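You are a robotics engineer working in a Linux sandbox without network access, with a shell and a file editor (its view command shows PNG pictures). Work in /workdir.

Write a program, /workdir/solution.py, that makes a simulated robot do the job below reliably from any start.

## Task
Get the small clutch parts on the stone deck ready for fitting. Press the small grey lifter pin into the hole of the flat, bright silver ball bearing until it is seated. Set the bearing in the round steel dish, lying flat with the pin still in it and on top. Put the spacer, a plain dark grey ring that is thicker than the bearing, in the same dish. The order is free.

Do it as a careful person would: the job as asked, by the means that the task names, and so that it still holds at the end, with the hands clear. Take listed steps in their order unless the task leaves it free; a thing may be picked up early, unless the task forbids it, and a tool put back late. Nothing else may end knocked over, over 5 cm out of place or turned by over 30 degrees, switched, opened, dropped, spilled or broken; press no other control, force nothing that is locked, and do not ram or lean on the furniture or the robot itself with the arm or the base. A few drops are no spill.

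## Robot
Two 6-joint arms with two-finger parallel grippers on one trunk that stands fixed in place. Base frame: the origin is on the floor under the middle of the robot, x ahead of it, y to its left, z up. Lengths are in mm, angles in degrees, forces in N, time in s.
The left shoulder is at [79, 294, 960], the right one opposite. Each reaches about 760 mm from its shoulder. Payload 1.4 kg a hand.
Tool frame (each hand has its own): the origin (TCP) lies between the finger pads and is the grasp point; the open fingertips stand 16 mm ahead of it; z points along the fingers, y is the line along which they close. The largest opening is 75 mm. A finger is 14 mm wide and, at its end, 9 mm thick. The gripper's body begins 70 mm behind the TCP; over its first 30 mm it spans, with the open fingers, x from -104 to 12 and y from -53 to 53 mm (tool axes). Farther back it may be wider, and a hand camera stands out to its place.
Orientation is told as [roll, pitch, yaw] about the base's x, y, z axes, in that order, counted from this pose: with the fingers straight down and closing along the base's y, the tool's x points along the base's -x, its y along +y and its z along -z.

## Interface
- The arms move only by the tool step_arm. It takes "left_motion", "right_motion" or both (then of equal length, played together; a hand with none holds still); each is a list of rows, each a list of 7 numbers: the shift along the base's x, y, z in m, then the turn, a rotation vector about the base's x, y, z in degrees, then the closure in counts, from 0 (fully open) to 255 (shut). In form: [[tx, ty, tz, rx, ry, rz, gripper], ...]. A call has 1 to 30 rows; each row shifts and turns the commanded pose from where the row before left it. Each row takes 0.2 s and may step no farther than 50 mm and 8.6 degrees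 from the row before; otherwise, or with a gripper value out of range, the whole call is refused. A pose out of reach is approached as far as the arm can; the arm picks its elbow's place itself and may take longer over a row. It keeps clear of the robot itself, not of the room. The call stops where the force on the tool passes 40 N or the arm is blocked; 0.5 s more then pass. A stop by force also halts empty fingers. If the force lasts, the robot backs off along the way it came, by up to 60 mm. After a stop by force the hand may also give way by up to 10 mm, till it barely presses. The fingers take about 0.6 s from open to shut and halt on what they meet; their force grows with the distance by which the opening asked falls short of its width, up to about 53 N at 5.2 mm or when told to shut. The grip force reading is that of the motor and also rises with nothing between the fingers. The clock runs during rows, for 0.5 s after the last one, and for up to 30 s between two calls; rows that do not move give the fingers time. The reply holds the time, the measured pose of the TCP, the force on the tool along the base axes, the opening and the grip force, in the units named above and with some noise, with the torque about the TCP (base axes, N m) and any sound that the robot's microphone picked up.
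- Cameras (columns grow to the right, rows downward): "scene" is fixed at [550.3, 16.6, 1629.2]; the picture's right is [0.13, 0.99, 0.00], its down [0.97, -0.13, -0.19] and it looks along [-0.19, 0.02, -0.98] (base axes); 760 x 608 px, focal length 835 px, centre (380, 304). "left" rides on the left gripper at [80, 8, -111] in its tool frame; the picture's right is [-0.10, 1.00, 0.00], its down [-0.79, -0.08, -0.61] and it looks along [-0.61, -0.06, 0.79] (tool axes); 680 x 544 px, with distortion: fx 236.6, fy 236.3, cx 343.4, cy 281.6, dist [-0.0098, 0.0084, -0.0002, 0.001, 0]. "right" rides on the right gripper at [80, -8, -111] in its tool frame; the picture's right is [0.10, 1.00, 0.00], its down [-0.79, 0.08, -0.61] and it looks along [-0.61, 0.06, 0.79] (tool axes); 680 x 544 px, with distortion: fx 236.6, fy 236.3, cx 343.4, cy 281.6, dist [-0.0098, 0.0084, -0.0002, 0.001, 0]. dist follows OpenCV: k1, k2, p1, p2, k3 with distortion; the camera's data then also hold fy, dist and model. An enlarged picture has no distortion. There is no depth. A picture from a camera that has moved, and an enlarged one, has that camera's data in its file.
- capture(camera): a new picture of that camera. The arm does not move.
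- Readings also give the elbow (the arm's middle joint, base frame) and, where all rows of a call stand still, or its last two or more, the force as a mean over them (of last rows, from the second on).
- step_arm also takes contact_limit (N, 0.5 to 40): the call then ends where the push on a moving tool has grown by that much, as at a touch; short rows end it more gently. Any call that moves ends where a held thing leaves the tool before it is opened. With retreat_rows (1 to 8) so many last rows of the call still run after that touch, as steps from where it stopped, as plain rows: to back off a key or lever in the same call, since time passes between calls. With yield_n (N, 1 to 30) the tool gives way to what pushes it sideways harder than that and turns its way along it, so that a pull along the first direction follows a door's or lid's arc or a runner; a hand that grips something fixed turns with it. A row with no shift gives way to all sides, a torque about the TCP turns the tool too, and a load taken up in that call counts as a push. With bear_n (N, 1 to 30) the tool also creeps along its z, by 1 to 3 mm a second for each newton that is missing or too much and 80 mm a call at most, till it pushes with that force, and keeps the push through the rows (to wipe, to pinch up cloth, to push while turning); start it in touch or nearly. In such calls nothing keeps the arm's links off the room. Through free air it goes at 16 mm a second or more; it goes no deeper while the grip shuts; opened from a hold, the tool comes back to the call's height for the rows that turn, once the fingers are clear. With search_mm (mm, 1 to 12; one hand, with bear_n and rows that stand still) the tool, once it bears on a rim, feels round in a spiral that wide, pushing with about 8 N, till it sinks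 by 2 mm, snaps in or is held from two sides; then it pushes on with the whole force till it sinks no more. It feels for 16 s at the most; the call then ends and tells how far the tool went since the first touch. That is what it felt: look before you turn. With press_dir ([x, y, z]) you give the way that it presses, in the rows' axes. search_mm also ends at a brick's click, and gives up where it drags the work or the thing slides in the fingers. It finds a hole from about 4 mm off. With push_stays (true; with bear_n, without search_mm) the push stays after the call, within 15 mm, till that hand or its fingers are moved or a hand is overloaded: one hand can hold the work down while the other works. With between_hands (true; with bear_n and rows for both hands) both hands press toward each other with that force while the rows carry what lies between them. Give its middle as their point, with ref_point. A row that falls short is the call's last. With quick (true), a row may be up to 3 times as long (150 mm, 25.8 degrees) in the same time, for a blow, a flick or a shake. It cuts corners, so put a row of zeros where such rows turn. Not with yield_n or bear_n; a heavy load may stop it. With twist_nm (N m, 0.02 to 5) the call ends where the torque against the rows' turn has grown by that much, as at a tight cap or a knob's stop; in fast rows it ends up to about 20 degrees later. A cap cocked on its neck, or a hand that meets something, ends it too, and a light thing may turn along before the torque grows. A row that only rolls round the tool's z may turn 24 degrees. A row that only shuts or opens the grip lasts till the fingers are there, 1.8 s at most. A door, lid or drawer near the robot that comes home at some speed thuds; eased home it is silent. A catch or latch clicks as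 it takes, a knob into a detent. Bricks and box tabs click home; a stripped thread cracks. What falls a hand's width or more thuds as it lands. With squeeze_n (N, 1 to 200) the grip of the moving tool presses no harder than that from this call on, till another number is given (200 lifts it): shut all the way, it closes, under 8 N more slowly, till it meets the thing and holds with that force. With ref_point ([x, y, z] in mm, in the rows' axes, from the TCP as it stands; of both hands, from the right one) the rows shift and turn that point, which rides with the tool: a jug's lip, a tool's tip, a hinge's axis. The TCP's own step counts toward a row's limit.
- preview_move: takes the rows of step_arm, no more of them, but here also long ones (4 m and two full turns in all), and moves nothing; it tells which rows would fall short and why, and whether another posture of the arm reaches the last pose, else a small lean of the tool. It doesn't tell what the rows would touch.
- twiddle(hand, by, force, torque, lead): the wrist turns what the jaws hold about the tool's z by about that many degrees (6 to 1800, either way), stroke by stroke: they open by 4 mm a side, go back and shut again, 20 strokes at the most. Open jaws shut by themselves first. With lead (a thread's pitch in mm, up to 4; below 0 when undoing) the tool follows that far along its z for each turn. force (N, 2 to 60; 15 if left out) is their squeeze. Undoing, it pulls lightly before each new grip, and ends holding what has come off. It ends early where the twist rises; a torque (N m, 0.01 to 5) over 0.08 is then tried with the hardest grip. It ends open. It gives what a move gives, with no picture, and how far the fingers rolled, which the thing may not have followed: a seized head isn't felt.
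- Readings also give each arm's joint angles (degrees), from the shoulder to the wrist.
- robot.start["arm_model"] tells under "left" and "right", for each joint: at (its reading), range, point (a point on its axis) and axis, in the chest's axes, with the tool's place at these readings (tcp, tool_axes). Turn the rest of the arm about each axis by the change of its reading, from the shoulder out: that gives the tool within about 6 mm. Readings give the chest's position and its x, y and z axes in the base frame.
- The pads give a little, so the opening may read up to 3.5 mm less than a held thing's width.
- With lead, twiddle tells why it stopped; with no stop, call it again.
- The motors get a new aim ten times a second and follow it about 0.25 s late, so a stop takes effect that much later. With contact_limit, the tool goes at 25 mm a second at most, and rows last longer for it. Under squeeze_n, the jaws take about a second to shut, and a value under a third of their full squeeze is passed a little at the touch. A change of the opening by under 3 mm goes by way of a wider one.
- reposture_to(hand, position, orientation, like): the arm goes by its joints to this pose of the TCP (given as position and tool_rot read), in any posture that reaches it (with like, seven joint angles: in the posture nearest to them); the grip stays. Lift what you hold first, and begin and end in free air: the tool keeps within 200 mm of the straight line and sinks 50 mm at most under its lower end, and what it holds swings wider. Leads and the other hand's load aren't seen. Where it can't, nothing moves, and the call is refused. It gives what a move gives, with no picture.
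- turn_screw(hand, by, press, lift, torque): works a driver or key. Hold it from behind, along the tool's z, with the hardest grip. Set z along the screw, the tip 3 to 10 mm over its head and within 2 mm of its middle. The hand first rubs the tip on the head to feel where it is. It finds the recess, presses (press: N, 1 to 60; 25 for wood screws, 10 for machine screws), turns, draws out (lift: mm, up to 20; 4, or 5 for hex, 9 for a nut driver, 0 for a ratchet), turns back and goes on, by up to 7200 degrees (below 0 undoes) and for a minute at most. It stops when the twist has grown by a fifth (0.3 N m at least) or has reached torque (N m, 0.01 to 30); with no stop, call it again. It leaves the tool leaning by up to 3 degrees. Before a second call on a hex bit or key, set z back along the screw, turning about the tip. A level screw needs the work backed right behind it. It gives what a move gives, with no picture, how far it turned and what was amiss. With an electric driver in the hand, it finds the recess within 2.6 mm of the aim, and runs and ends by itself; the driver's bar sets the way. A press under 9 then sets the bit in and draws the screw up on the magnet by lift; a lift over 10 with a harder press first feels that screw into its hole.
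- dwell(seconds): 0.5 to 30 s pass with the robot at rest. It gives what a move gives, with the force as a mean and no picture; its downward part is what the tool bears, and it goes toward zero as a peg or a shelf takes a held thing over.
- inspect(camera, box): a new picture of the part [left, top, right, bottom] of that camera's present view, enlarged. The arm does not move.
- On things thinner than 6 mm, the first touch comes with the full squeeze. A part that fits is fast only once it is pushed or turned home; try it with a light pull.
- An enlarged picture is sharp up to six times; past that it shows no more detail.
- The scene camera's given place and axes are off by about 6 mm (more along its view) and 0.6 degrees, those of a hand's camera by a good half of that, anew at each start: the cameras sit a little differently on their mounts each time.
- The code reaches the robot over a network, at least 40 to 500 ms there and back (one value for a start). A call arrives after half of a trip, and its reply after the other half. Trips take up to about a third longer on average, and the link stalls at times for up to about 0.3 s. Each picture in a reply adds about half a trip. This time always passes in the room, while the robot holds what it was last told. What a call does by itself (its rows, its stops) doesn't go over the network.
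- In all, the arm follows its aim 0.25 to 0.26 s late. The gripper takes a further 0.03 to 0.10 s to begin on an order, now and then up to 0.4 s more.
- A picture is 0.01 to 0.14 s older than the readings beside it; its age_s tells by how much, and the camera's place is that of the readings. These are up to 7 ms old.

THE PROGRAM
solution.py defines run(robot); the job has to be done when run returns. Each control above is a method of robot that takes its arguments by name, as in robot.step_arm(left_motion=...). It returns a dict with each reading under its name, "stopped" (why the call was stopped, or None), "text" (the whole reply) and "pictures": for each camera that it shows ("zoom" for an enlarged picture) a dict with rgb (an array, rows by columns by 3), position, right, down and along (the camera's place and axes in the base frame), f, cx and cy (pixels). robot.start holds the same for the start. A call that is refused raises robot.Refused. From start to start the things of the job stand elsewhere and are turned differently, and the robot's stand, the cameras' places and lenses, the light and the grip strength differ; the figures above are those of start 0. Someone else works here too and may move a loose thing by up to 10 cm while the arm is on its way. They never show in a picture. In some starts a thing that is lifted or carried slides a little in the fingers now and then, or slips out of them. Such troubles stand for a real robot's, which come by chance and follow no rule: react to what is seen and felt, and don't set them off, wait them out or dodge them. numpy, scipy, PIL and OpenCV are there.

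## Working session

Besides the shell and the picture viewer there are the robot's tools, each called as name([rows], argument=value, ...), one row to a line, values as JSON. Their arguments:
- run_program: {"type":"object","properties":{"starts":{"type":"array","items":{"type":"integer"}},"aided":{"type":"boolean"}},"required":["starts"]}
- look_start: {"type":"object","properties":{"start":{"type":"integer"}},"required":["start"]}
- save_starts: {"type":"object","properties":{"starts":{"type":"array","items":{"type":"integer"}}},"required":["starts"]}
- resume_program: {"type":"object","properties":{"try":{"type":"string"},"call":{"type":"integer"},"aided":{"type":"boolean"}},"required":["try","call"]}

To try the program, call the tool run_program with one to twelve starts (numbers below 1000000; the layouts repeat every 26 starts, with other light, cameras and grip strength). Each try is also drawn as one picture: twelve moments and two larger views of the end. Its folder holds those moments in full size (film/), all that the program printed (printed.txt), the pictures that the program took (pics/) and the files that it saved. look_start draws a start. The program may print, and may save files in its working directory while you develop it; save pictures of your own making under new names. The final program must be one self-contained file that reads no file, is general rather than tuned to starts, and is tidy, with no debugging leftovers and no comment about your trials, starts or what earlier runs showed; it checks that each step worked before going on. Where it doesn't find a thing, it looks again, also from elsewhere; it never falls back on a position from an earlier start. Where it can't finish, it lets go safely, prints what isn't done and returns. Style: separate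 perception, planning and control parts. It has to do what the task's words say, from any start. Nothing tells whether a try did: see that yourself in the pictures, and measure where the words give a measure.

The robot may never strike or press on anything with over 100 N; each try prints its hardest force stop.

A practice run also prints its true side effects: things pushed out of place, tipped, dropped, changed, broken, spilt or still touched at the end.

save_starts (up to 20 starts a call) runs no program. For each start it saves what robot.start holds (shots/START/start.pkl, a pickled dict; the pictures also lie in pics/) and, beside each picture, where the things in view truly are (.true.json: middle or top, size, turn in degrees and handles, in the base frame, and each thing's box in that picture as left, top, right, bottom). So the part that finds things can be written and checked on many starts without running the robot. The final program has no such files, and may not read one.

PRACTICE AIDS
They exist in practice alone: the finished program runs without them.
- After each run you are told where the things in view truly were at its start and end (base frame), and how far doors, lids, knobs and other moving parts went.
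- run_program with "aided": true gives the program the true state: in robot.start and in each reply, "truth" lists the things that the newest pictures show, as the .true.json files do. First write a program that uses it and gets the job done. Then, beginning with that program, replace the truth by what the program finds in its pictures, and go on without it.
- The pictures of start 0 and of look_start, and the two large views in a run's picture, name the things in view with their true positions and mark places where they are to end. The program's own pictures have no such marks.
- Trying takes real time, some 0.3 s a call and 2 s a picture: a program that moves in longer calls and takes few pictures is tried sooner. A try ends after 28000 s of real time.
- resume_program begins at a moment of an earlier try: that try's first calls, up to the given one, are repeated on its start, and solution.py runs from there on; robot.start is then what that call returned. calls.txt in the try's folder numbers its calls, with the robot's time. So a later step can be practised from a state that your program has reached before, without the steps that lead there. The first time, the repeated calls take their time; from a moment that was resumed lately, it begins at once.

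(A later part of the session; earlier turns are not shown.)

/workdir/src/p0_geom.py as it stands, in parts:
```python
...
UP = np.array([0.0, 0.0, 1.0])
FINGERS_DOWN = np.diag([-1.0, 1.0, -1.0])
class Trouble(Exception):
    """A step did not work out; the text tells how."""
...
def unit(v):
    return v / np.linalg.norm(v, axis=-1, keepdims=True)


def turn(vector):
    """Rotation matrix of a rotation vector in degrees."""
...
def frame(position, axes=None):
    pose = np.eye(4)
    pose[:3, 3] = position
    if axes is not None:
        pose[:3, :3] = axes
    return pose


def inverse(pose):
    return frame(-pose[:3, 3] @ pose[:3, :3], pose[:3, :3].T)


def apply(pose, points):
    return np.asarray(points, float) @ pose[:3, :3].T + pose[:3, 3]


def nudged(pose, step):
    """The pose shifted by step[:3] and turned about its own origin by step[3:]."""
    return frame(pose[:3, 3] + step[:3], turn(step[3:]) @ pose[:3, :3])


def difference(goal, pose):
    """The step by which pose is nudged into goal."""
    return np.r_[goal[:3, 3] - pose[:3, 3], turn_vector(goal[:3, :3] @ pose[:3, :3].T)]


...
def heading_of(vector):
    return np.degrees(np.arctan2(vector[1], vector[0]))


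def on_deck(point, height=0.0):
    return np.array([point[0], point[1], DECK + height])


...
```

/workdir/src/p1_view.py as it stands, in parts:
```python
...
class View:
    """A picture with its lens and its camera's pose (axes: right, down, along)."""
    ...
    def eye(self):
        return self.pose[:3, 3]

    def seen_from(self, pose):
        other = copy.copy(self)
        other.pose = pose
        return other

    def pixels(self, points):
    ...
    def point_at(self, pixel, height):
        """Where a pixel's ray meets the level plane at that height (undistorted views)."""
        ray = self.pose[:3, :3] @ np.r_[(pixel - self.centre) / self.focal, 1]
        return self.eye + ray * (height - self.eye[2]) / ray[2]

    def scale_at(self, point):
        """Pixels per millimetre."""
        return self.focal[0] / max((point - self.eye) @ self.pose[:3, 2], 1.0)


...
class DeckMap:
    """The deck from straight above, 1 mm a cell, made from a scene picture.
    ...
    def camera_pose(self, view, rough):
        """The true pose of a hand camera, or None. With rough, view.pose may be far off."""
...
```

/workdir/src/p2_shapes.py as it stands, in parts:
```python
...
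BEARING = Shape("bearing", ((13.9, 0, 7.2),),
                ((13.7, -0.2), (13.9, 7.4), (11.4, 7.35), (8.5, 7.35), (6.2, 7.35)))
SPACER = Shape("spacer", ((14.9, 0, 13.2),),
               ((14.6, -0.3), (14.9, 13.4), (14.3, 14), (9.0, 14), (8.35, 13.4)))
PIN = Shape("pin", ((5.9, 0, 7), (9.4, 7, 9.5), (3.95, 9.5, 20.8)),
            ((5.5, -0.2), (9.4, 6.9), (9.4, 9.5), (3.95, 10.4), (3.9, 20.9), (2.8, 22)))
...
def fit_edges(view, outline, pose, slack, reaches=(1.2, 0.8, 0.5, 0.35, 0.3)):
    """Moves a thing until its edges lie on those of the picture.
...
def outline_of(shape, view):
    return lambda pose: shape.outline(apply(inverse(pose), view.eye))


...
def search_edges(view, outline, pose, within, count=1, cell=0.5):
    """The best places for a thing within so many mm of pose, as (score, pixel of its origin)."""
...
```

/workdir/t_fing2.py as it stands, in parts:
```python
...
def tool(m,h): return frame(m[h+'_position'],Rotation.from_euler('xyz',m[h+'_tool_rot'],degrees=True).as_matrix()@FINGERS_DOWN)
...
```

View /workdir/pics/a.png

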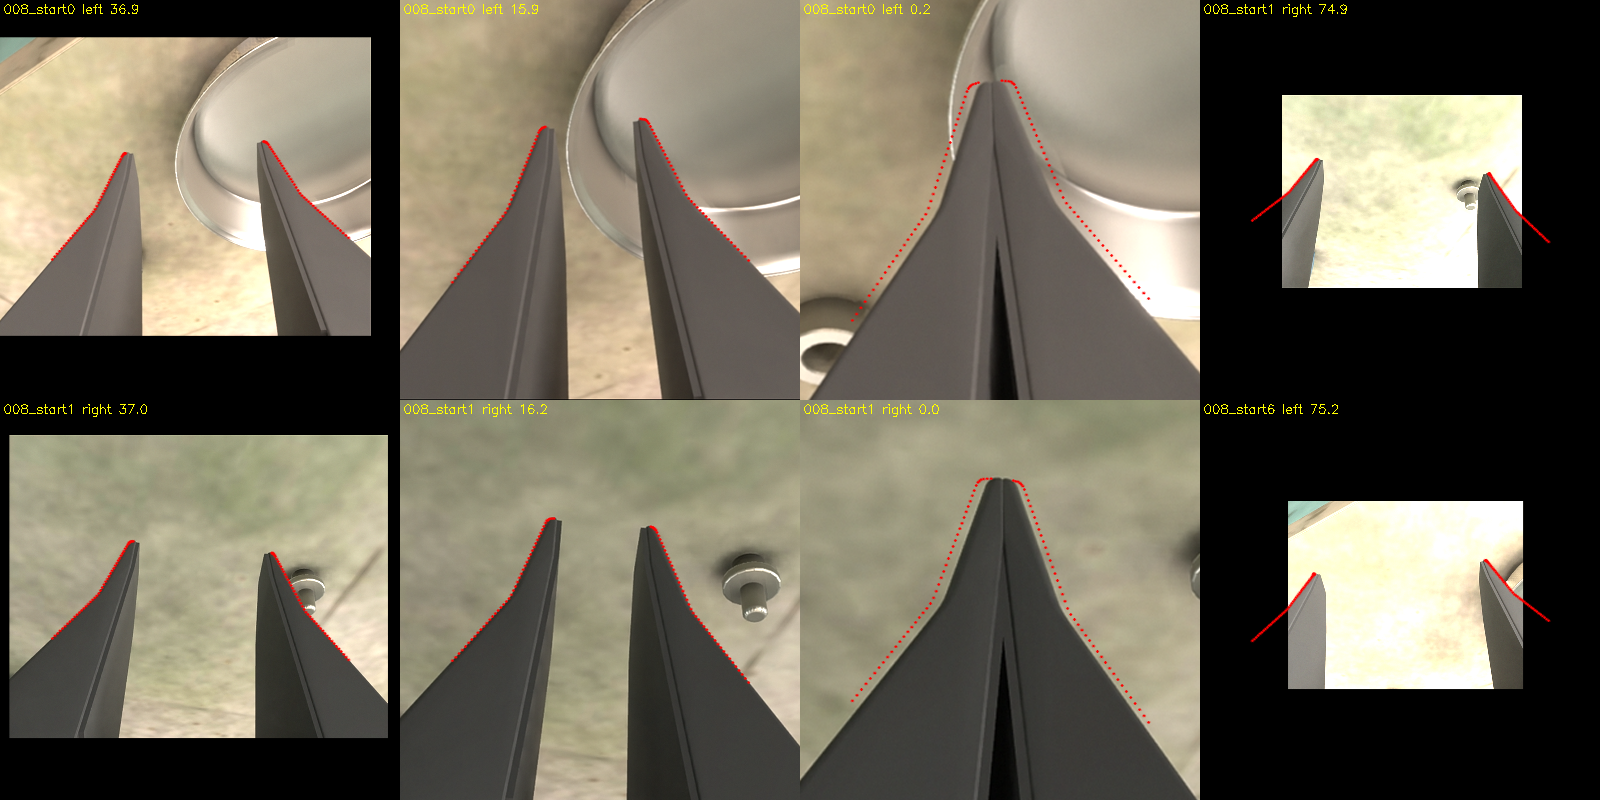

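```bash
cd /workdir; cat >> src/p2_shapes.py <<'E'

FINGER_EDGE = np.array([[6.0, 1.2, 15.3], [6.0, 2.44, 15.2], [5.8, 3.0, 14.6],
                        [5.9, 7.6, -11.6], [6.2, 14.8, -29.5]])


def finger_outline(gap):
    """The fingers' outer edges as the hand camera sees them, in the tool frame."""
    points, along = [], []
    for side in (-1, 1):
        corners = (FINGER_EDGE + [0, gap / 2, 0]) * [1, side, 1]
        for a, b, count in zip(corners, corners[1:], (4, 3, 25, 20)):
            points += [a + (b - a) * (i + 0.5) / count for i in range(count)]
            along += [unit(b - a)] * count
    return lambda pose: (np.array(points), np.array(along))


def locate(view, outline, pose, within, slack):
    """Searches round pose, then fits. Returns the pose and how well it is borne out."""
    _, pixel = search_edges(view, outline, pose, within)[0]
    if slack[2] < slack[0]:
        place = view.point_at(pixel, pose[2, 3])
    else:
        shift = (pixel - view.pixels(pose[:3, 3])) / view.scale_at(pose[:3, 3])
        place = pose[:3, 3] + view.pose[:3, :2] @ shift
    return fit_edges(view, outline, frame(place, pose[:3, :3]), slack)

E
cat > src/p4_kin.py <<'E'

# ======================================================================================
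# Planning: kinematics
# ======================================================================================

class Chain:
    """An arm's six joints, from the model that comes with the start."""

    JOINTS = [0, 1, 3, 4, 5, 6]
    WEIGHTS = np.array([1, 1, 1, 3.5, 3.5, 3.5])

    def __init__(self, start, hand):
        model = start["arm_model"][hand]
        chest = frame(start["chest position"])
        self.zero = np.array(model["at"])[self.JOINTS]
        self.low, self.high = np.array(model["range"])[self.JOINTS].T
        self.points = apply(chest, model["point"])[self.JOINTS]
        self.axes = unit(np.array(model["axis"])[self.JOINTS])
        tool_axes = Rotation.from_matrix(np.array(model["tool_axes"]).T).as_matrix()
        self.tool = chest @ frame(model["tcp"], tool_axes)
        self.foot = self.points[0]

    def pose_and_slopes(self, joints):
        """The tool's pose, and its step for a degree of each joint."""
        pose, axes, points = np.eye(4), [], []
        for axis, point, angle in zip(self.axes, self.points, joints - self.zero):
            axes.append(pose[:3, :3] @ axis)
            points.append(apply(pose, point))
            rotation = turn(axis * angle)
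            pose = pose @ frame(point - rotation @ point, rotation)
        pose = pose @ self.tool
        return pose, np.hstack([np.radians(np.cross(axes, pose[:3, 3] - points)), axes]).T

    def pose(self, joints):
        return self.pose_and_slopes(joints)[0]

    def solve(self, goal, joints, rounds=40):
        """Joint angles near the given ones for that pose, and by how much they miss it."""
        for _ in range(rounds):
            pose, slopes = self.pose_and_slopes(joints)
            miss = difference(goal, pose) * self.WEIGHTS
            if np.linalg.norm(miss) < 0.005:
                break
            slopes = slopes * self.WEIGHTS[:, None]
            step = np.linalg.solve(slopes.T @ slopes + 0.002 * np.eye(6), slopes.T @ miss)
            joints = np.clip(joints + step * min(1, 12 / np.abs(step).max()), self.low, self.high)
            joints[2] = max(joints[2], 18)
        return joints, np.linalg.norm(miss)


def hand_axes(heading, lean):
    """Fingers down, closing level, and leaning by so many degrees toward that heading."""
    return turn([0, 0, heading]) @ turn([0, -lean, 0]) @ FINGERS_DOWN

E
cat > src/p6_arm.py <<'E'

# ======================================================================================
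# Control: one arm
# ======================================================================================

class Arm:
    """An arm that is moved by its true pose in the deck map's frame.

    The joints' readings have offsets, which the hand camera measures against the map. The
    joints also stop short of their aim, by a lag that friction sets for each direction.
    """

    FRICTION = np.array([0.2, 0.75, 0.4, 0.35, 0.22, 0.25])
    OFFSET_SPREAD = np.array([1, 1, 1, 3, 3, 3, 6, 6, 3])
    FULL_GAP = 75.0

    def __init__(self, robot, hand):
        self.robot, self.hand = robot, hand
        self.chain = Chain(robot.start, hand)
        self.read(robot.start)
        self.aim = self.joints.copy()
        self.closure = 0
        self.lag_up, self.lag_down = self.FRICTION.copy(), -self.FRICTION
        self.offsets = np.zeros(6)
        self.anchor = np.eye(4)
        self.sightings = []
        self.given_mount = inverse(self.chain.pose(self.joints)) @ View(
            robot.start["pictures"][hand]).pose
        self.mount = self.given_mount
        self.mount_known = False

    def read(self, reply):
        """Takes in a reply. The joint angles are sharpened by the finer tool pose."""
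        name = self.hand + "_"
        joints = np.array(reply[name + "joint angles"])[Chain.JOINTS]
        axes = Rotation.from_euler("xyz", reply[name + "tool_rot"], degrees=True).as_matrix()
        pose, slopes = self.chain.pose_and_slopes(joints)
        miss = difference(frame(reply[name + "position"], axes @ FINGERS_DOWN), pose)
        weights = np.array([0.5, 0.5, 0.5, 1, 1, 1])
        slopes = slopes * weights[:, None]
        self.joints = joints + np.linalg.solve(slopes.T @ slopes + np.eye(6),
                                               slopes.T @ (miss * weights))
        self.gap = reply[name + "finger_gap"]
        self.reply = reply

    def pose_at(self, joints):
        return self.anchor @ self.chain.pose(joints + self.offsets)

    @property
    def pose(self):
        return self.pose_at(self.joints)

    def joints_for(self, goal, near):
        joints, miss = self.chain.solve(inverse(self.anchor) @ goal, near + self.offsets)
        return joints - self.offsets, miss

    def calibrate(self, camera):
        """Fits the joint offsets to all camera poses seen, and the anchor to the newest."""
        self.sightings = self.sightings[-11:] + [(self.joints.copy(), camera)]
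        to_tool = inverse(self.mount)

        def misses(x):
            steps = [difference(seen @ to_tool, frame(x[6:]) @ self.chain.pose(joints + x[:6]))
                     / [1, 1, 1, 0.25, 0.25, 0.25] for joints, seen in self.sightings]
            return np.concatenate(steps + [x / self.OFFSET_SPREAD])

        self.offsets = least_squares(misses, np.r_[self.offsets, 0, 0, 0], max_nfev=6).x[:6]
        self.anchor = camera @ to_tool @ inverse(self.chain.pose(self.joints + self.offsets))

    def picture(self, point=None, span=70):
        """A picture at the camera's true pose; with point, enlarged to span mm round it."""
        if point is None:
            self.wide = View(self.robot.capture(camera=self.hand)["pictures"][self.hand])
            return self.wide.seen_from(self.pose @ self.mount)
        wide = View(self.robot.start["pictures"][self.hand]).seen_from(self.pose @ self.mount)
        return enlarged(self.robot, self.hand, wide, point, span)

    def send(self, aims, **options):
        """Plays joint aims as rows of the tool. Returns why the robot stopped, or None."""
        for first in range(0, len(aims), 30):
            part, rows = aims[first:first + 30], []
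            pose = self.chain.pose(self.aim)
            for aim in part:
                step = difference(self.chain.pose(aim), pose)
                pose = nudged(pose, step)
                rows.append([*(step[:3] / 1000).tolist(), *step[3:].tolist(), self.closure])
            self.read(self.robot.step_arm(**{self.hand + "_motion": rows}, **options))
            self.aim = part[-1].copy()
            if self.reply["stopped"] or "out of reach" in self.reply["text"]:
                self.aim = self.joints.copy()
                return self.reply["stopped"] or "out of reach"
        return None

    def follow(self, path, free=True, **options):
        """Leads the joints along a path, each aim ahead by its lag; free moves teach the lag."""
        path = np.array(path)
        travel = np.diff(np.vstack([self.joints, path]), axis=0)
        total = np.abs(travel).sum(axis=0)
        way = np.sign(travel) * (total > 0.015)
        middle, half = (self.lag_up + self.lag_down) / 2, (self.lag_up - self.lag_down) / 2
        aims = path + middle + half * way
        ready = self.joints + middle + 0.85 * half * way[0]
        lead_in = [self.aim + (ready - self.aim) * share for share in (0.4, 0.8, 1.0)]
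        stopped = self.send(lead_in + list(aims) + [aims[-1]], **options)
        if free and not stopped:
            surprise = (aims[-1] - self.joints) - (middle + half * way[-1])
            surprise = np.clip(surprise, -0.8, 0.8) * (way[-1] != 0)
            both = np.abs(travel).sum() > 12
            self.lag_up += surprise * np.where(way[-1] > 0, 1.0, 0.7 * both)
            self.lag_down += surprise * np.where(way[-1] < 0, 1.0, 0.7 * both)
        return stopped

    def move(self, goal, speed=120, free=True, **options):
        """A straight move that starts and ends gently; speed in mm/s."""
        start = self.pose
        step = difference(goal, start)
        length = max(np.linalg.norm(step[:3]), 5 * np.linalg.norm(step[3:]))
        count = max(4, int(np.ceil(length / (0.2 * speed) * 1.3)))
        path, joints = [], self.joints
        for share in (1 - np.cos(np.pi * np.arange(1, count + 1) / count)) / 2:
            joints, miss = self.joints_for(nudged(start, share * step), joints)
            path.append(joints)
        if miss > 2:
            raise Trouble("a pose is out of the %s arm's reach" % self.hand)
        return self.follow(path, free, **options)

    def open_to(self, gap, rows=3, **options):
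        self.closure = int(round(np.clip(255 * (1 - gap / self.FULL_GAP), 0, 255)))
        return self.send([self.aim] * rows, **options)


def enlarged(robot, camera, wide, point, span):
    """An enlarged picture of span mm round a point, at the pose of the camera's wide view."""
    width = np.clip(span * wide.scale_at(point), wide.size[0] / 6, wide.size[0])
    half = width / 2 * wide.size / wide.size[0]
    middle = np.clip(wide.pixels(point), half, wide.size - half)
    reply = robot.inspect(camera=camera, box=np.r_[middle - half, middle + half].round().tolist())
    return View(reply["pictures"]["zoom"]).seen_from(wide.pose)

E
cat > exp2.py <<'E'

import pickle
np.set_printoptions(precision=2,suppress=True,linewidth=170)
def truth(rep): return {t['name'].split()[-1]:np.array(t['centre']) for t in rep['truth']}
def rpose(a,p,lean,dh=0): return frame(p,hand_axes(heading_of(np.array(p)-a.chain.foot)+dh,lean))
def fix(a,M):
    v=a.picture(); c=M.camera_pose(v,not a.sightings)
    if c is None: print('no fix'); return
    d=difference(c@inverse(a.mount),a.pose); a.calibrate(c); print('fix',d,'off',a.offsets)
def mount(a):
    v=a.picture(apply(a.pose,[6,0,0]),105); v=v.seen_from(a.given_mount)
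    p,sh=locate(v,finger_outline(a.gap),np.eye(4),9,[4,4,4,.35,.35,.35])
    print('mount',difference(p,np.eye(4)),sh); a.mount=inverse(p)@a.given_mount
def setup(robot):
    R=Arm(robot,'right'); L=Arm(robot,'left')
    R.move(rpose(R,[290,-480,950],15),200); L.move(rpose(L,[290,480,950],15),200)
    r=robot.capture(camera='scene'); sc=View(r['pictures']['scene']); M=DeckMap(sc)
    T=truth(robot.start); T.update(truth(r)); T.update(truth(robot.capture(camera='right')))
    P={}
    for n,s in (('pin',PIN),('bearing',BEARING),('ring',SPACER)):
        v=enlarged(robot,'scene',sc,on_deck(T[n]),120)
        P[n],sh=locate(v,outline_of(s,v),frame(on_deck(T[n])),25,[5,5,.01,.1,.1,.01]); print(n,P[n][:3,3],sh)
    return R,L,sc,M,P,T
def see(a,s,pose,within=10,slack=(5,5,.01,.1,.1,.01)):
    v=a.picture(pose[:3,3]+8*UP,60)
    return (*locate(v,outline_of(s,v),pose,within,slack),v)
E
cat > e5.py <<'E'
def run(robot):
    R,L,sc,M,P,T=setup(robot); a=R
    b=P['bearing'][:3,3]
    a.open_to(50); a.move(rpose(a,b+[0,0,90],22),150); mount(a); fix(a,M)
    g=rpose(a,b+[0,0,45],22); a.move(g,30); print('err',difference(g,a.pose)); fix(a,M)
    rng=np.random.default_rng(0)
    B,sh,v=see(a,BEARING,P['bearing']); print(B[:3,3],sh)
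    for i in range(14):
        d=np.r_[rng.uniform(-1,1,2)*(3 if i%2 else 1),rng.uniform(-4,4)*(i%3==0)]
        g=frame(g[:3,3]+d,g[:3,:3]); out=[]
        for k in range(3):
            a.move(g,10); e=difference(g,a.pose); out.append(e[:3])
            if np.linalg.norm(e[:3])<.25: break
        B2,sh,v=see(a,BEARING,B,4)
        print(d,'errs',*out,'vis',(B2-B)[:2,3],'lag',a.lag_up,a.lag_down)
E
cat > mk.sh <<'E'
cat src/p0_geom.py src/p1_view.py src/p2_shapes.py src/p4_kin.py src/p6_arm.py exp2.py $1 > solution.py; python3 -c "import solution"
E
sh mk.sh e5.py
```

```text
(no output)
```

run_program(starts=[0,5], aided=true)

```text
start 0: the program ran to its end; ended at 137 s after 69 calls; force stops 0; side effects: none; picture: runs/010_start0/film.png
truly, at the start (base frame, mm): clutch release bearing middle [460.0, -123.0, 724.0], turned -48.0 degrees; steel parts dish middle [523.0, 166.0, 741.0], turned -120.0 degrees; spacer ring middle [566.0, 5.0, 727.0], turned -31.0 degrees; clutch lifter pin middle [540.0, -130.0, 731.0], turned -90.0 degrees
truly, at the end (base frame, mm): clutch release bearing middle [460.0, -123.0, 724.0], turned -48.0 degrees; steel parts dish middle [523.0, 166.0, 741.0], turned -120.0 degrees; spacer ring middle [566.0, 5.0, 727.0], turned -31.0 degrees; clutch lifter pin middle [540.0, -130.0, 731.0], turned -90.0 degrees; low stool middle [764.0, -375.0, 800.0], turned -90.0 degrees; clutch cover middle [870.0, -22.0, 781.0], turned -82.0 degrees
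truly, parts that move: driver chuck turns from 0 (shut) to 360 (open) degrees: 0 at the start, 0 to 0 on the way, 0 at the end
.13  720.  ] 0.9661017060279846
[ 0.27 -0.46 -3.67] errs [-1.01  0.56 -0.31] [3.44 1.06 1.28] [-2.8  -1.95 -1.12] vis [-0.02 -0.43] lag [0.05 0.35 0.33 0.13 0.09 0.12] [-0.19 -0.92 -0.07 -0.53 -0.38 -0.14]
[-2.9   1.88  0.  ] errs [-1.24  0.12 -0.44] [0.18 0.54 0.8 ] [ 1.33 -0.51 -0.07] vis [ 1.15 -0.1 ] lag [0.06 0.29 0.32 0.01 0.2  0.25] [-0.19 -0.83 -0.08 -0.29 -0.38  0.1 ]
[0.21 0.46 0.  ] errs [-0.8   0.02  0.09] [-0.71 -0.36 -0.18] [-1.08 -0.23 -0.62] vis [ 0.78 -1.5 ] lag [0.01 0.34 0.32 0.27 0.09 0.2 ] [-0.05 -0.83 -0.14  0.14 -0.22  0.03]
[ 2.61  1.9  -3.98] errs [2.83 2.05 0.89] [-4.25 -1.64 -1.95] [3.07 1.06 1.03] vis [ 1.04 -0.1 ] lag [ 0.13  0.38 -0.01 -0.04  0.17  0.28] [-0.05 -0.75 -0.09  0.06 -0.22  0.03]
[ 0.71 -0.93  0.  ] errs [ 0.77 -0.54 -0.02] [-0.3   0.13 -0.53] [-0.7  -0.85 -0.27] vis [ 0.52 -1.21] lag [ 0.06  0.33  0.2  -0.04  0.24  0.28] [-0.08 -0.75 -0.02 -0.24 -0.15  0.09]
[-1.95  2.18  0.  ] errs [-0.94  0.52  0.35] [ 0.1  -0.05 -0.11] vis [0.96 0.01] lag [ 0.22  0.33  0.21 -0.3   0.45  0.52] [-0.08 -0.88 -0.02 -0.03 -0.15  0.09]
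[-0.4  -0.15 -3.77] errs [-1.32 -0.32 -2.69] [ 0.16  1.47 -0.03] [ 0.41 -0.12  1.44] vis [-0.33 -0.33] lag [ 0.16  0.53  0.37 -0.3   0.22  0.32] [ 0.12 -0.88 -0.2  -0.1  -0.13 -0.19]
[-2.25  1.02  0.  ] errs [-1.12  0.7   0.56] [-0.54 -0.67 -0.34] [ 0.91 -0.11  0.83] vis [-0.05 -0.42] lag [0.25 0.41 0.33 0.05 0.26 0.42] [ 0.05 -0.95 -0.19 -0.1  -0.13 -0.19]
[ 0.23 -0.23  0.  ] errs [ 0.72 -0.43 -0.34] [ 0.1  -0.44 -0.03] [-0.9  -0.11  0.06] vis [ 1.37 -0.84] lag [0.25 0.41 0.04 0.05 0.14 0.22] [-0.12 -0.84 -0.19  0.2  -0.16 -0.04]
[2.89 1.11 1.2 ] errs [-0.24  0.49  0.83] [ 0.68 -1.4  -0.73] [ 0.51 -1.04 -0.64] vis [ 0.09 -0.73] lag [0.03 0.55 0.23 0.48 0.11 0.28] [-0.19 -0.84 -0.51 -0.14 -0.1  -0.05]
[ 0.38 -0.22 -0.  ] errs [ 0.41  0.39 -0.38] [0.94 0.21 0.32] [-1.83 -1.22 -0.3 ] vis [ 0.62 -1.45] lag [0.03 0.4  0.22 0.48 0.18 0.06] [-0.18 -0.84 -0.06 -0.58 -0.07  0.01]
[ 1.33  0.15 -0.  ] errs [3.3  1.92 1.06] [1.14 0.44 1.18] [-1.36 -0.16 -0.78] vis [ 1.74 -1.6 ] lag [ 0.02  0.36 -0.03  0.3   0.25  0.25] [-0.04 -0.73 -0.39 -0.43 -0.07 -0.15]
[-0.03  0.78  3.47] errs [-0.33  0.4   0.76] [-0.04 -0.1   0.25] [ 2.2   1.12 -0.22] vis [ 0.89 -0.92] lag [-0.    0.36 -0.03  0.03  0.05  0.33] [-0.08 -0.78 -0.4  -0.43 -0.18 -0.15]
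[-0.85  0.43 -0.  ] errs [-1.49 -0.05 -0.98] [2.32 0.78 0.62] [-1.56 -0.27 -1.1 ] vis [ 0.71 -0.96] lag [ 0.06  0.36  0.06 -0.46  0.05  0.11] [ 0.01 -0.74 -0.14 -0.47 -0.18 -0.1 ]

start 5: the program ran to its end; ended at 139 s after 70 calls; force stops 0; side effects: none; picture: runs/010_start5/film.png
truly, at the start (base frame, mm): clutch release bearing middle [496.0, -39.0, 724.0], turned -37.0 degrees; steel parts dish middle [532.0, 243.0, 741.0], turned -93.0 degrees; spacer ring middle [654.0, -78.0, 727.0], turned -159.0 degrees; clutch lifter pin middle [590.0, -130.0, 731.0], turned -90.0 degrees
truly, at the end (base frame, mm): clutch release bearing middle [596.0, -41.0, 724.0], turned -33.0 degrees; steel parts dish middle [532.0, 243.0, 741.0], turned -93.0 degrees; spacer ring middle [654.0, -78.0, 727.0], turned -159.0 degrees; clutch lifter pin middle [590.0, -130.0, 731.0], turned -90.0 degrees; clutch cover middle [920.0, -22.0, 781.0], turned -82.0 degrees; oil bottle middle [832.0, 248.0, 748.0], turned 2.0 degrees; oil dipstick middle [918.0, -101.0, 827.0], turned -82.0 degrees
6583344074897468
[ 0.27 -0.46 -3.67] errs [ 0.41 -0.49  0.5 ] [-1.13 -0.32 -1.59] [-0.2   0.54  1.76] vis [ 4.1  -0.65] lag [0.15 0.51 0.12 0.01 0.4  0.27] [-0.26 -0.78 -0.27 -0.02 -0.21 -0.06]
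[-2.9   1.88  0.  ] errs [-1.6   0.2   0.57] [ 1.06 -1.85  0.42] [-1.11  1.29 -0.79] vis [ 3.94 -1.55] lag [0.05 0.51 0.28 0.01 0.13 0.28] [-0.13 -1.02 -0.04 -0.02 -0.08  0.06]
[0.21 0.46 0.  ] errs [2.44 1.69 2.08] [-2.07 -1.55 -1.8 ] [-0.19  0.59 -0.11] vis [ 3.   -1.34] lag [ 0.03  0.46  0.   -0.14  0.07  0.19] [-0.13 -0.93  0.12  0.16 -0.09 -0.08]
[ 2.61  1.9  -3.98] errs [2.7  2.56 1.2 ] [ 0.14 -0.36 -0.01] [-2.02 -1.14 -2.31] vis [ 3.09 -0.18] lag [ 0.02  0.67  0.45 -0.14  0.07  0.19] [-0.09 -0.89 -0.49 -0.1  -0.12 -0.01]
[ 0.71 -0.93  0.  ] errs [1.39 0.97 1.82] [-2.07 -1.66 -2.67] [-0.9  -0.41  0.14] vis [ 4.17 -0.47] lag [ 0.01  0.43  0.46 -0.39  0.11  0.19] [-0.04 -0.86  0.07 -0.09 -0.12 -0.13]
[-1.95  2.18  0.  ] errs [-0.04  1.81  0.61] [1.9  0.97 2.13] [-1.33 -0.28  0.71] vis [4.88 1.16] lag [ 0.15  0.43  0.47 -0.39  0.22  0.37] [-0.04 -1.21 -0.06 -0.02 -0.01 -0.13]
[-0.4  -0.15 -3.77] errs [ 1.49  0.72 -0.11] [-2.02  0.09 -0.46] [-1.55 -0.46 -0.6 ] vis [1.2 2.6] lag [ 0.13  0.58  0.26 -0.03  0.01  0.16] [ 0.09 -1.21 -0.04  0.12  0.   -0.03]
[-2.25  1.02  0.  ] errs [ 0.13  0.54 -0.78] [2.19 1.26 1.39] [-0.18 -0.12 -0.03] vis [4.43 1.18] lag [ 0.15  0.47 -0.14 -0.17  0.01  0.19] [ 0.09 -0.92 -0.07  0.12 -0.   -0.2 ]
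[ 0.23 -0.23  0.  ] errs [-1.22 -0.3  -1.19] [0.8  0.64 0.45] [1.78 0.54 2.35] vis [3.15 0.82] lag [0.16 0.46 0.16 0.28 0.02 0.34] [ 0.14 -0.96 -0.64 -0.26 -0.   -0.09]
[2.89 1.11 1.2 ] errs [-2.03 -1.87 -3.58] [3.54 1.78 2.4 ] [-2.39 -1.39 -2.53] vis [4.23 0.09] lag [ 0.16  0.71 -0.22  0.01 -0.    0.05] [ 0.08 -0.89  0.   -0.3   0.04  0.02]
[ 0.38 -0.22 -0.  ] errs [-2.78 -1.78 -1.62] [ 0.06 -0.09 -0.36] [1.81 1.22 2.33] vis [4.85 0.04] lag [ 0.16  0.54 -0.06 -0.09 -0.    0.03] [ 0.09 -0.86  0.   -0.19  0.06  0.02]
[ 1.33  0.15 -0.  ] errs [1.96 0.64 0.73] [-0.62 -0.75 -0.11] [-2.19 -1.07 -1.29] vis [ 4.68 -0.58] lag [ 0.16  0.54  0.36 -0.14 -0.    0.03] [ 0.02 -0.95 -0.13 -0.18  0.06 -0.11]
[-0.03  0.78  3.47] errs [-0.6  -0.69  0.37] [2.32 1.84 2.14] [-1.03 -1.   -1.61] vis [5.25 0.63] lag [ 0.06  0.45  0.16  0.09 -0.04  0.06] [ 0.06 -0.91 -0.03 -0.36  0.05 -0.11]
[-0.85  0.43 -0.  ] errs [-1.36 -0.94 -1.  ] [0.49 0.86 1.32] [1.68 0.86 1.88] vis [ 4.36 -0.49] lag [ 0.03  0.46  0.03  0.33 -0.04  0.08] [ 0.1  -0.91 -0.49  0.03  0.05 -0.11]
```

```bash
cd /workdir; cat > e6.py <<'E'
def run(robot):
    a=Arm(robot,'right')
    a.move(rpose(a,[500,-150,800],22),100)
    for k in range(3): a.send([a.aim]*2)
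    out={}
    for j in range(6):
        st=(.04,.12,.06,.06,.04,.05)[j]; rec=[]
        q0=a.joints.copy(); c0=a.aim.copy()
        for s in [1]*16+[-1]*28+[1]*12:
            a.send([a.aim+s*st*np.eye(6)[j]]); rec.append(np.r_[a.aim[j]-c0[j],a.joints-q0])
        out[j]=np.array(rec)
    pickle.dump(out,open('ramp.pkl','wb'))
E
sh mk.sh e6.py
```

```text
(no output)
```

run_program(starts=[0], aided=true)

```text
start 0: the program ran to its end; ended at 372 s after 340 calls; force stops 0; side effects: none; picture: runs/011_start0/film.png
truly, at the start (base frame, mm): clutch release bearing middle [460.0, -123.0, 724.0], turned -48.0 degrees; steel parts dish middle [523.0, 166.0, 741.0], turned -120.0 degrees; spacer ring middle [566.0, 5.0, 727.0], turned -31.0 degrees; clutch lifter pin middle [540.0, -130.0, 731.0], turned -90.0 degrees
truly, at the end (base frame, mm): clutch release bearing middle [460.0, -123.0, 724.0], turned -48.0 degrees; steel parts dish middle [523.0, 166.0, 741.0], turned -120.0 degrees; spacer ring middle [566.0, 5.0, 727.0], turned -31.0 degrees; clutch lifter pin middle [540.0, -130.0, 731.0], turned -90.0 degrees; low stool middle [764.0, -375.0, 800.0], turned -90.0 degrees; clutch cover middle [870.0, -22.0, 781.0], turned -82.0 degrees
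```

```bash
cd /workdir; cat > plot.py <<'E'
import numpy as np,cv2
COL=[(0,0,0),(200,0,0),(0,150,0),(0,0,220),(200,120,0),(160,0,160),(0,160,160)]
def plot(Y,w=600,h=330,title='',lim=None):
    Y=np.array(Y,float); im=np.full((h,w,3),255,np.uint8); lo,hi=lim or (Y.min(),Y.max()); hi+=1e-9
    for k in range(Y.shape[1]):
        p=np.c_[np.linspace(30,w-10,len(Y)),h-15-(Y[:,k]-lo)/(hi-lo)*(h-35)].astype(np.int32)
        cv2.polylines(im,[p],False,COL[k%7],1,cv2.LINE_AA)
        for q in p: cv2.circle(im,tuple(map(int,q)),2,COL[k%7],-1)
    cv2.putText(im,f'{title} [{lo:.2f},{hi:.2f}]',(5,14),0,.5,(0,0,0),1); return im
def grid(ims,c,out='pics/a.png'):
    while len(ims)%c: ims.append(ims[0]*0)
    cv2.imwrite(out,np.vstack([np.hstack(ims[i:i+c]) for i in range(0,len(ims),c)])[...,::-1])
E
python3 -c "
import pickle;from plot import *
o=pickle.load(open('runs/011_start0/ramp.pkl','rb'))
grid([plot(o[j],title='joint %d; black cmd, red j0 green j1 blue j2 orange j3'%j) for j in range(6)],3)"
```

```text
(no output)
```

View /workdir/pics/a.png

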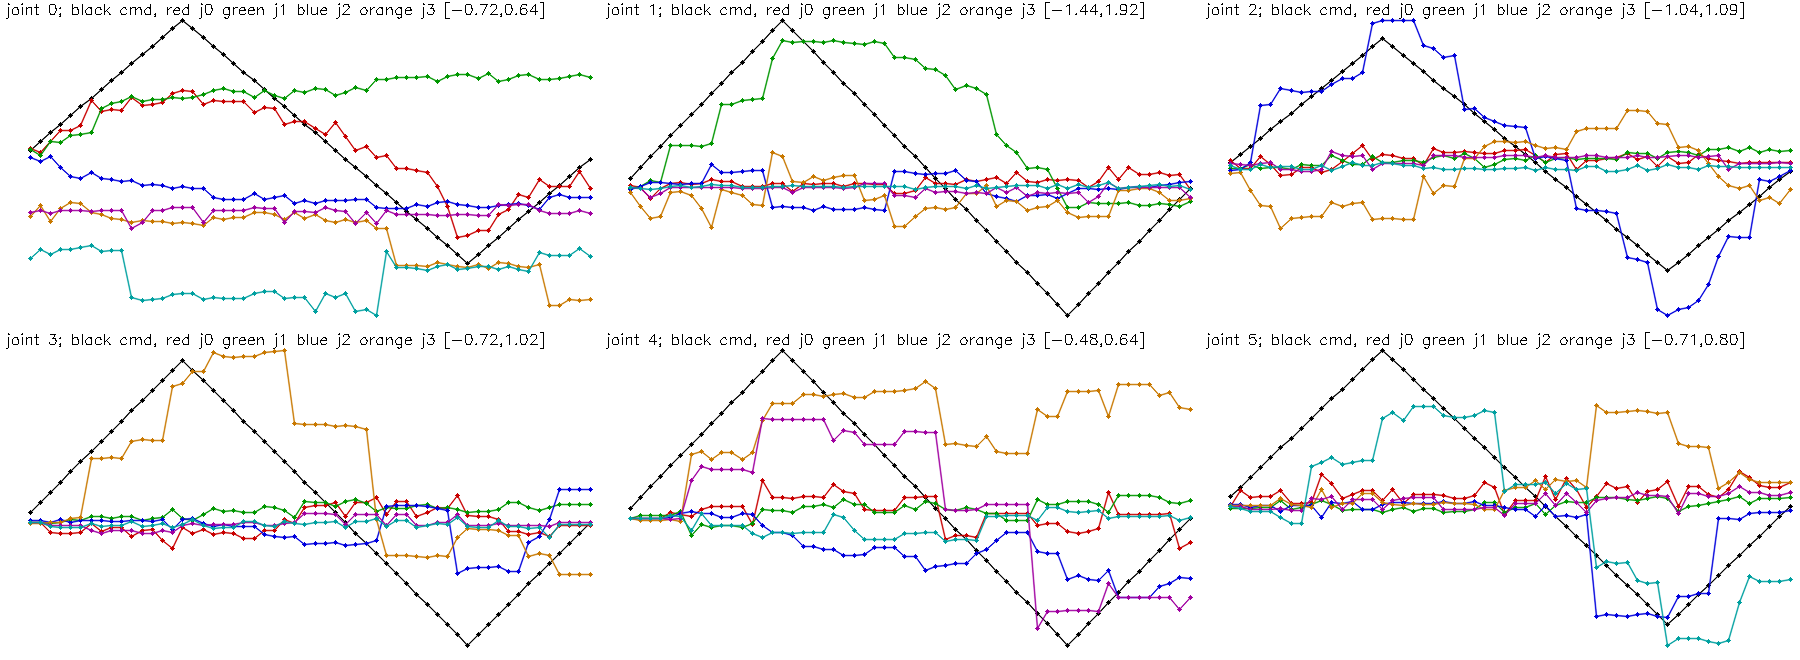

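```bash
cd /workdir && ls && wc -l src/*.py exp2.py && cat src/p0_geom.py src/p1_view.py
```

```text
dbg.py
e2.py
e3.py
e4.py
e5.py
e6.py
exp2.py
exp_head.py
fing.pkl
kin.py
mk.sh
mont.py
obs.pkl
pics
plot.py
reg.py
runs
shots
solution.py
src
start0
t_fing.py
t_fing2.py
t_fit.py
t_reg.py
t_shape.py
tab.py
   86 src/p0_geom.py
  140 src/p1_view.py
  184 src/p2_shapes.py
   54 src/p4_kin.py
  139 src/p6_arm.py
   26 exp2.py
  629 total
import copy
from dataclasses import dataclass

import cv2
import numpy as np
from scipy.optimize import least_squares
from scipy.spatial.transform import Rotation

DECK = 720.0
UP = np.array([0.0, 0.0, 1.0])
FINGERS_DOWN = np.diag([-1.0, 1.0, -1.0])


class Trouble(Exception):
    """A step did not work out; the text tells how."""


# ======================================================================================
# Geometry
# ======================================================================================

def unit(v):
    return v / np.linalg.norm(v, axis=-1, keepdims=True)


def turn(vector):
    """Rotation matrix of a rotation vector in degrees."""
    x, y, z = np.radians(vector)
    angle = np.sqrt(x * x + y * y + z * z)
    if angle < 1e-12:
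        return np.eye(3)
    cross = np.array([[0, -z, y], [z, 0, -x], [-y, x, 0]]) / angle
    return np.eye(3) + np.sin(angle) * cross + (1 - np.cos(angle)) * cross @ cross


def turn_vector(matrix):
    return Rotation.from_matrix(matrix).as_rotvec(degrees=True)


def frame(position, axes=None):
    pose = np.eye(4)
    pose[:3, 3] = position
    if axes is not None:
        pose[:3, :3] = axes
    return pose


def inverse(pose):
    return frame(-pose[:3, 3] @ pose[:3, :3], pose[:3, :3].T)


def apply(pose, points):
    return np.asarray(points, float) @ pose[:3, :3].T + pose[:3, 3]


def nudged(pose, step):
    """The pose shifted by step[:3] and turned about its own origin by step[3:]."""
    return frame(pose[:3, 3] + step[:3], turn(step[3:]) @ pose[:3, :3])


def difference(goal, pose):
    """The step by which pose is nudged into goal."""
    return np.r_[goal[:3, 3] - pose[:3, 3], turn_vector(goal[:3, :3] @ pose[:3, :3].T)]


def angle_between(a, b):
    return np.degrees(np.arccos(np.clip(unit(a) @ unit(b), -1, 1)))


def level(heading):
    """Horizontal unit vector at that many degrees from the base's x."""
    return np.array([np.cos(np.radians(heading)), np.sin(np.radians(heading)), 0.0])


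def heading_of(vector):
    return np.degrees(np.arctan2(vector[1], vector[0]))


def on_deck(point, height=0.0):
    return np.array([point[0], point[1], DECK + height])


def apart(a, b):
    """Distance of two points as seen from above."""
    return float(np.hypot(a[0] - b[0], a[1] - b[1]))


# ======================================================================================
# Perception: pictures, and the deck's grain as a map
# ======================================================================================

class View:
    """A picture with its lens and its camera's pose (axes: right, down, along)."""

    def __init__(self, picture):
        axes = np.array([picture["right"], picture["down"], picture["along"]]).T
        self.pose = frame(picture["position"], Rotation.from_matrix(axes).as_matrix())
        self.focal = np.array([picture["f"], picture.get("fy", picture["f"])])
        self.centre = np.array([picture["cx"], picture["cy"]]) - 0.5
        self.distortion = picture.get("dist")
        self.rgb = np.asarray(picture["rgb"], np.float32)
        self.shade = np.log(self.rgb + 12)
        self.size = np.array(self.rgb.shape[1::-1])

    @property
    def eye(self):
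        return self.pose[:3, 3]

    def seen_from(self, pose):
        other = copy.copy(self)
        other.pose = pose
        return other

    def pixels(self, points):
        local = (points - self.eye) @ self.pose[:3, :3]
        flat = np.clip(local[..., :2] / np.maximum(local[..., 2:], 1e-3), -3, 3)
        if self.distortion is not None:
            k1, k2, p1, p2, k3 = self.distortion[:5]
            x, y = flat[..., 0], flat[..., 1]
            r2 = x * x + y * y
            radial = 1 + r2 * (k1 + r2 * (k2 + r2 * k3))
            flat = np.stack([x * radial + 2 * p1 * x * y + p2 * (r2 + 2 * x * x),
                             y * radial + 2 * p2 * x * y + p1 * (r2 + 2 * y * y)], -1)
        return flat * self.focal + self.centre

    def shows(self, pixels, margin=2):
        return np.all((pixels >= margin) & (pixels < self.size - 1 - margin), axis=-1)

    def point_at(self, pixel, height):
        """Where a pixel's ray meets the level plane at that height (undistorted views)."""
        ray = self.pose[:3, :3] @ np.r_[(pixel - self.centre) / self.focal, 1]
        return self.eye + ray * (height - self.eye[2]) / ray[2]

    def scale_at(self, point):
        """Pixels per millimetre."""
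        return self.focal[0] / max((point - self.eye) @ self.pose[:3, 2], 1.0)


def sample(image, pixels):
    pixels = pixels.astype(np.float32)
    return cv2.remap(image, pixels[..., 0], pixels[..., 1], cv2.INTER_LINEAR,
                     borderMode=cv2.BORDER_REPLICATE)


def blur(image, sigma):
    return cv2.GaussianBlur(image, (0, 0), sigma)


def peak_offset(before, peak, after):
    """Where a parabola through three samples has its top, from the middle one."""
    return np.clip(0.5 * (before - after) / np.minimum(before - 2 * peak + after, -1e-9), -1, 1)


class DeckMap:
    """The deck from straight above, 1 mm a cell, made from a scene picture.

    Its frame is the one in which the job is planned. A hand camera finds its own pose in
    it by the stone's grain, which makes up for the errors of the arm's readings.
    """

    CORNER = np.array([300, -520])
    SHAPE = np.array([520, 1040])

    def __init__(self, scene):
        rows, columns = np.indices(self.SHAPE)
        self.cells = np.dstack([rows + self.CORNER[0], columns + self.CORNER[1],
                                np.full(self.SHAPE, DECK)])
        pixels = scene.pixels(self.cells)
        self.known = scene.shows(pixels)
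        self.colour = sample(scene.rgb, pixels)
        self.grain = self.grain_of(self.colour)

    @staticmethod
    def grain_of(colour):
        shade = np.log(colour.mean(axis=2) + 5)
        return np.clip(blur(shade, 1.5) - blur(shade, 6), -0.04, 0.04)

    def matches(self, view, half, reach):
        """Deck points as the view's pose puts them, and where the map has the same grain."""
        middle = (view.eye[:2] + 120 * unit(view.pose[:2, 2]) - self.CORNER).astype(int)
        low, high = np.maximum(middle - 260, 0), np.minimum(middle + 260, self.SHAPE)
        window = np.s_[low[0]:high[0], low[1]:high[1]]
        cells, known, mapped = self.cells[window], self.known[window], self.grain[window]
        pixels = view.pixels(cells)
        cell_size = ((cells - view.eye) ** 2).sum(axis=2) / (view.eye[2] - DECK) / view.focal[0]
        usable = known & view.shows(pixels) & (cell_size < 3.0)
        grain = self.grain_of(sample(view.rgb, pixels))
        seen, found = [], []
        wide = half + reach
        for i in range(wide, cells.shape[0] - wide, half):
            for j in range(wide, cells.shape[1] - wide, half):
                patch = np.s_[i - half:i + half + 1, j - half:j + half + 1]
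                if not usable[patch].all():
                    continue
                fit = cv2.matchTemplate(mapped[i - wide:i + wide + 1, j - wide:j + wide + 1],
                                        grain[patch], cv2.TM_CCOEFF_NORMED)
                a, b = np.unravel_index(fit.argmax(), fit.shape)
                if fit[a, b] > 0.55 and 0 < a < 2 * reach and 0 < b < 2 * reach:
                    shift = [a - reach + peak_offset(*fit[a - 1:a + 2, b]),
                             b - reach + peak_offset(*fit[a, b - 1:b + 2]), 0]
                    seen.append(cells[i, j])
                    found.append(cells[i, j] + shift)
        return np.array(seen), np.array(found)

    def camera_pose(self, view, rough):
        """The true pose of a hand camera, or None. With rough, view.pose may be far off."""
        for half, reach in ((22, 45), (20, 10), (16, 4))[0 if rough else 1:]:
            seen, found = self.matches(view, half, reach)
            if len(seen) < 12:
                return None
            _, agree = cv2.findHomography(seen[:, :2], found[:, :2], cv2.RANSAC, 0.5 + reach / 15)
            if agree is None or agree.sum() < 12:
                return None
            agree = agree.ravel() > 0
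            rays, found = seen[agree] - view.eye, found[agree]

            def misses(step):
                eye, turned = view.eye + step[:3], rays @ turn(step[3:]).T
                return (eye + turned * (DECK - eye[2]) / turned[:, 2:] - found)[:, :2].ravel()

            solved = least_squares(misses, np.zeros(6), loss="soft_l1", f_scale=0.3)
            view = view.seen_from(nudged(view.pose, solved.x))
        spread = np.linalg.svd(found - found.mean(axis=0))[1][1] / np.sqrt(len(found))
        good = len(found) >= 25 and spread > 18 and np.median(np.abs(solved.fun)) < 0.4
        return view.pose if good else None
```

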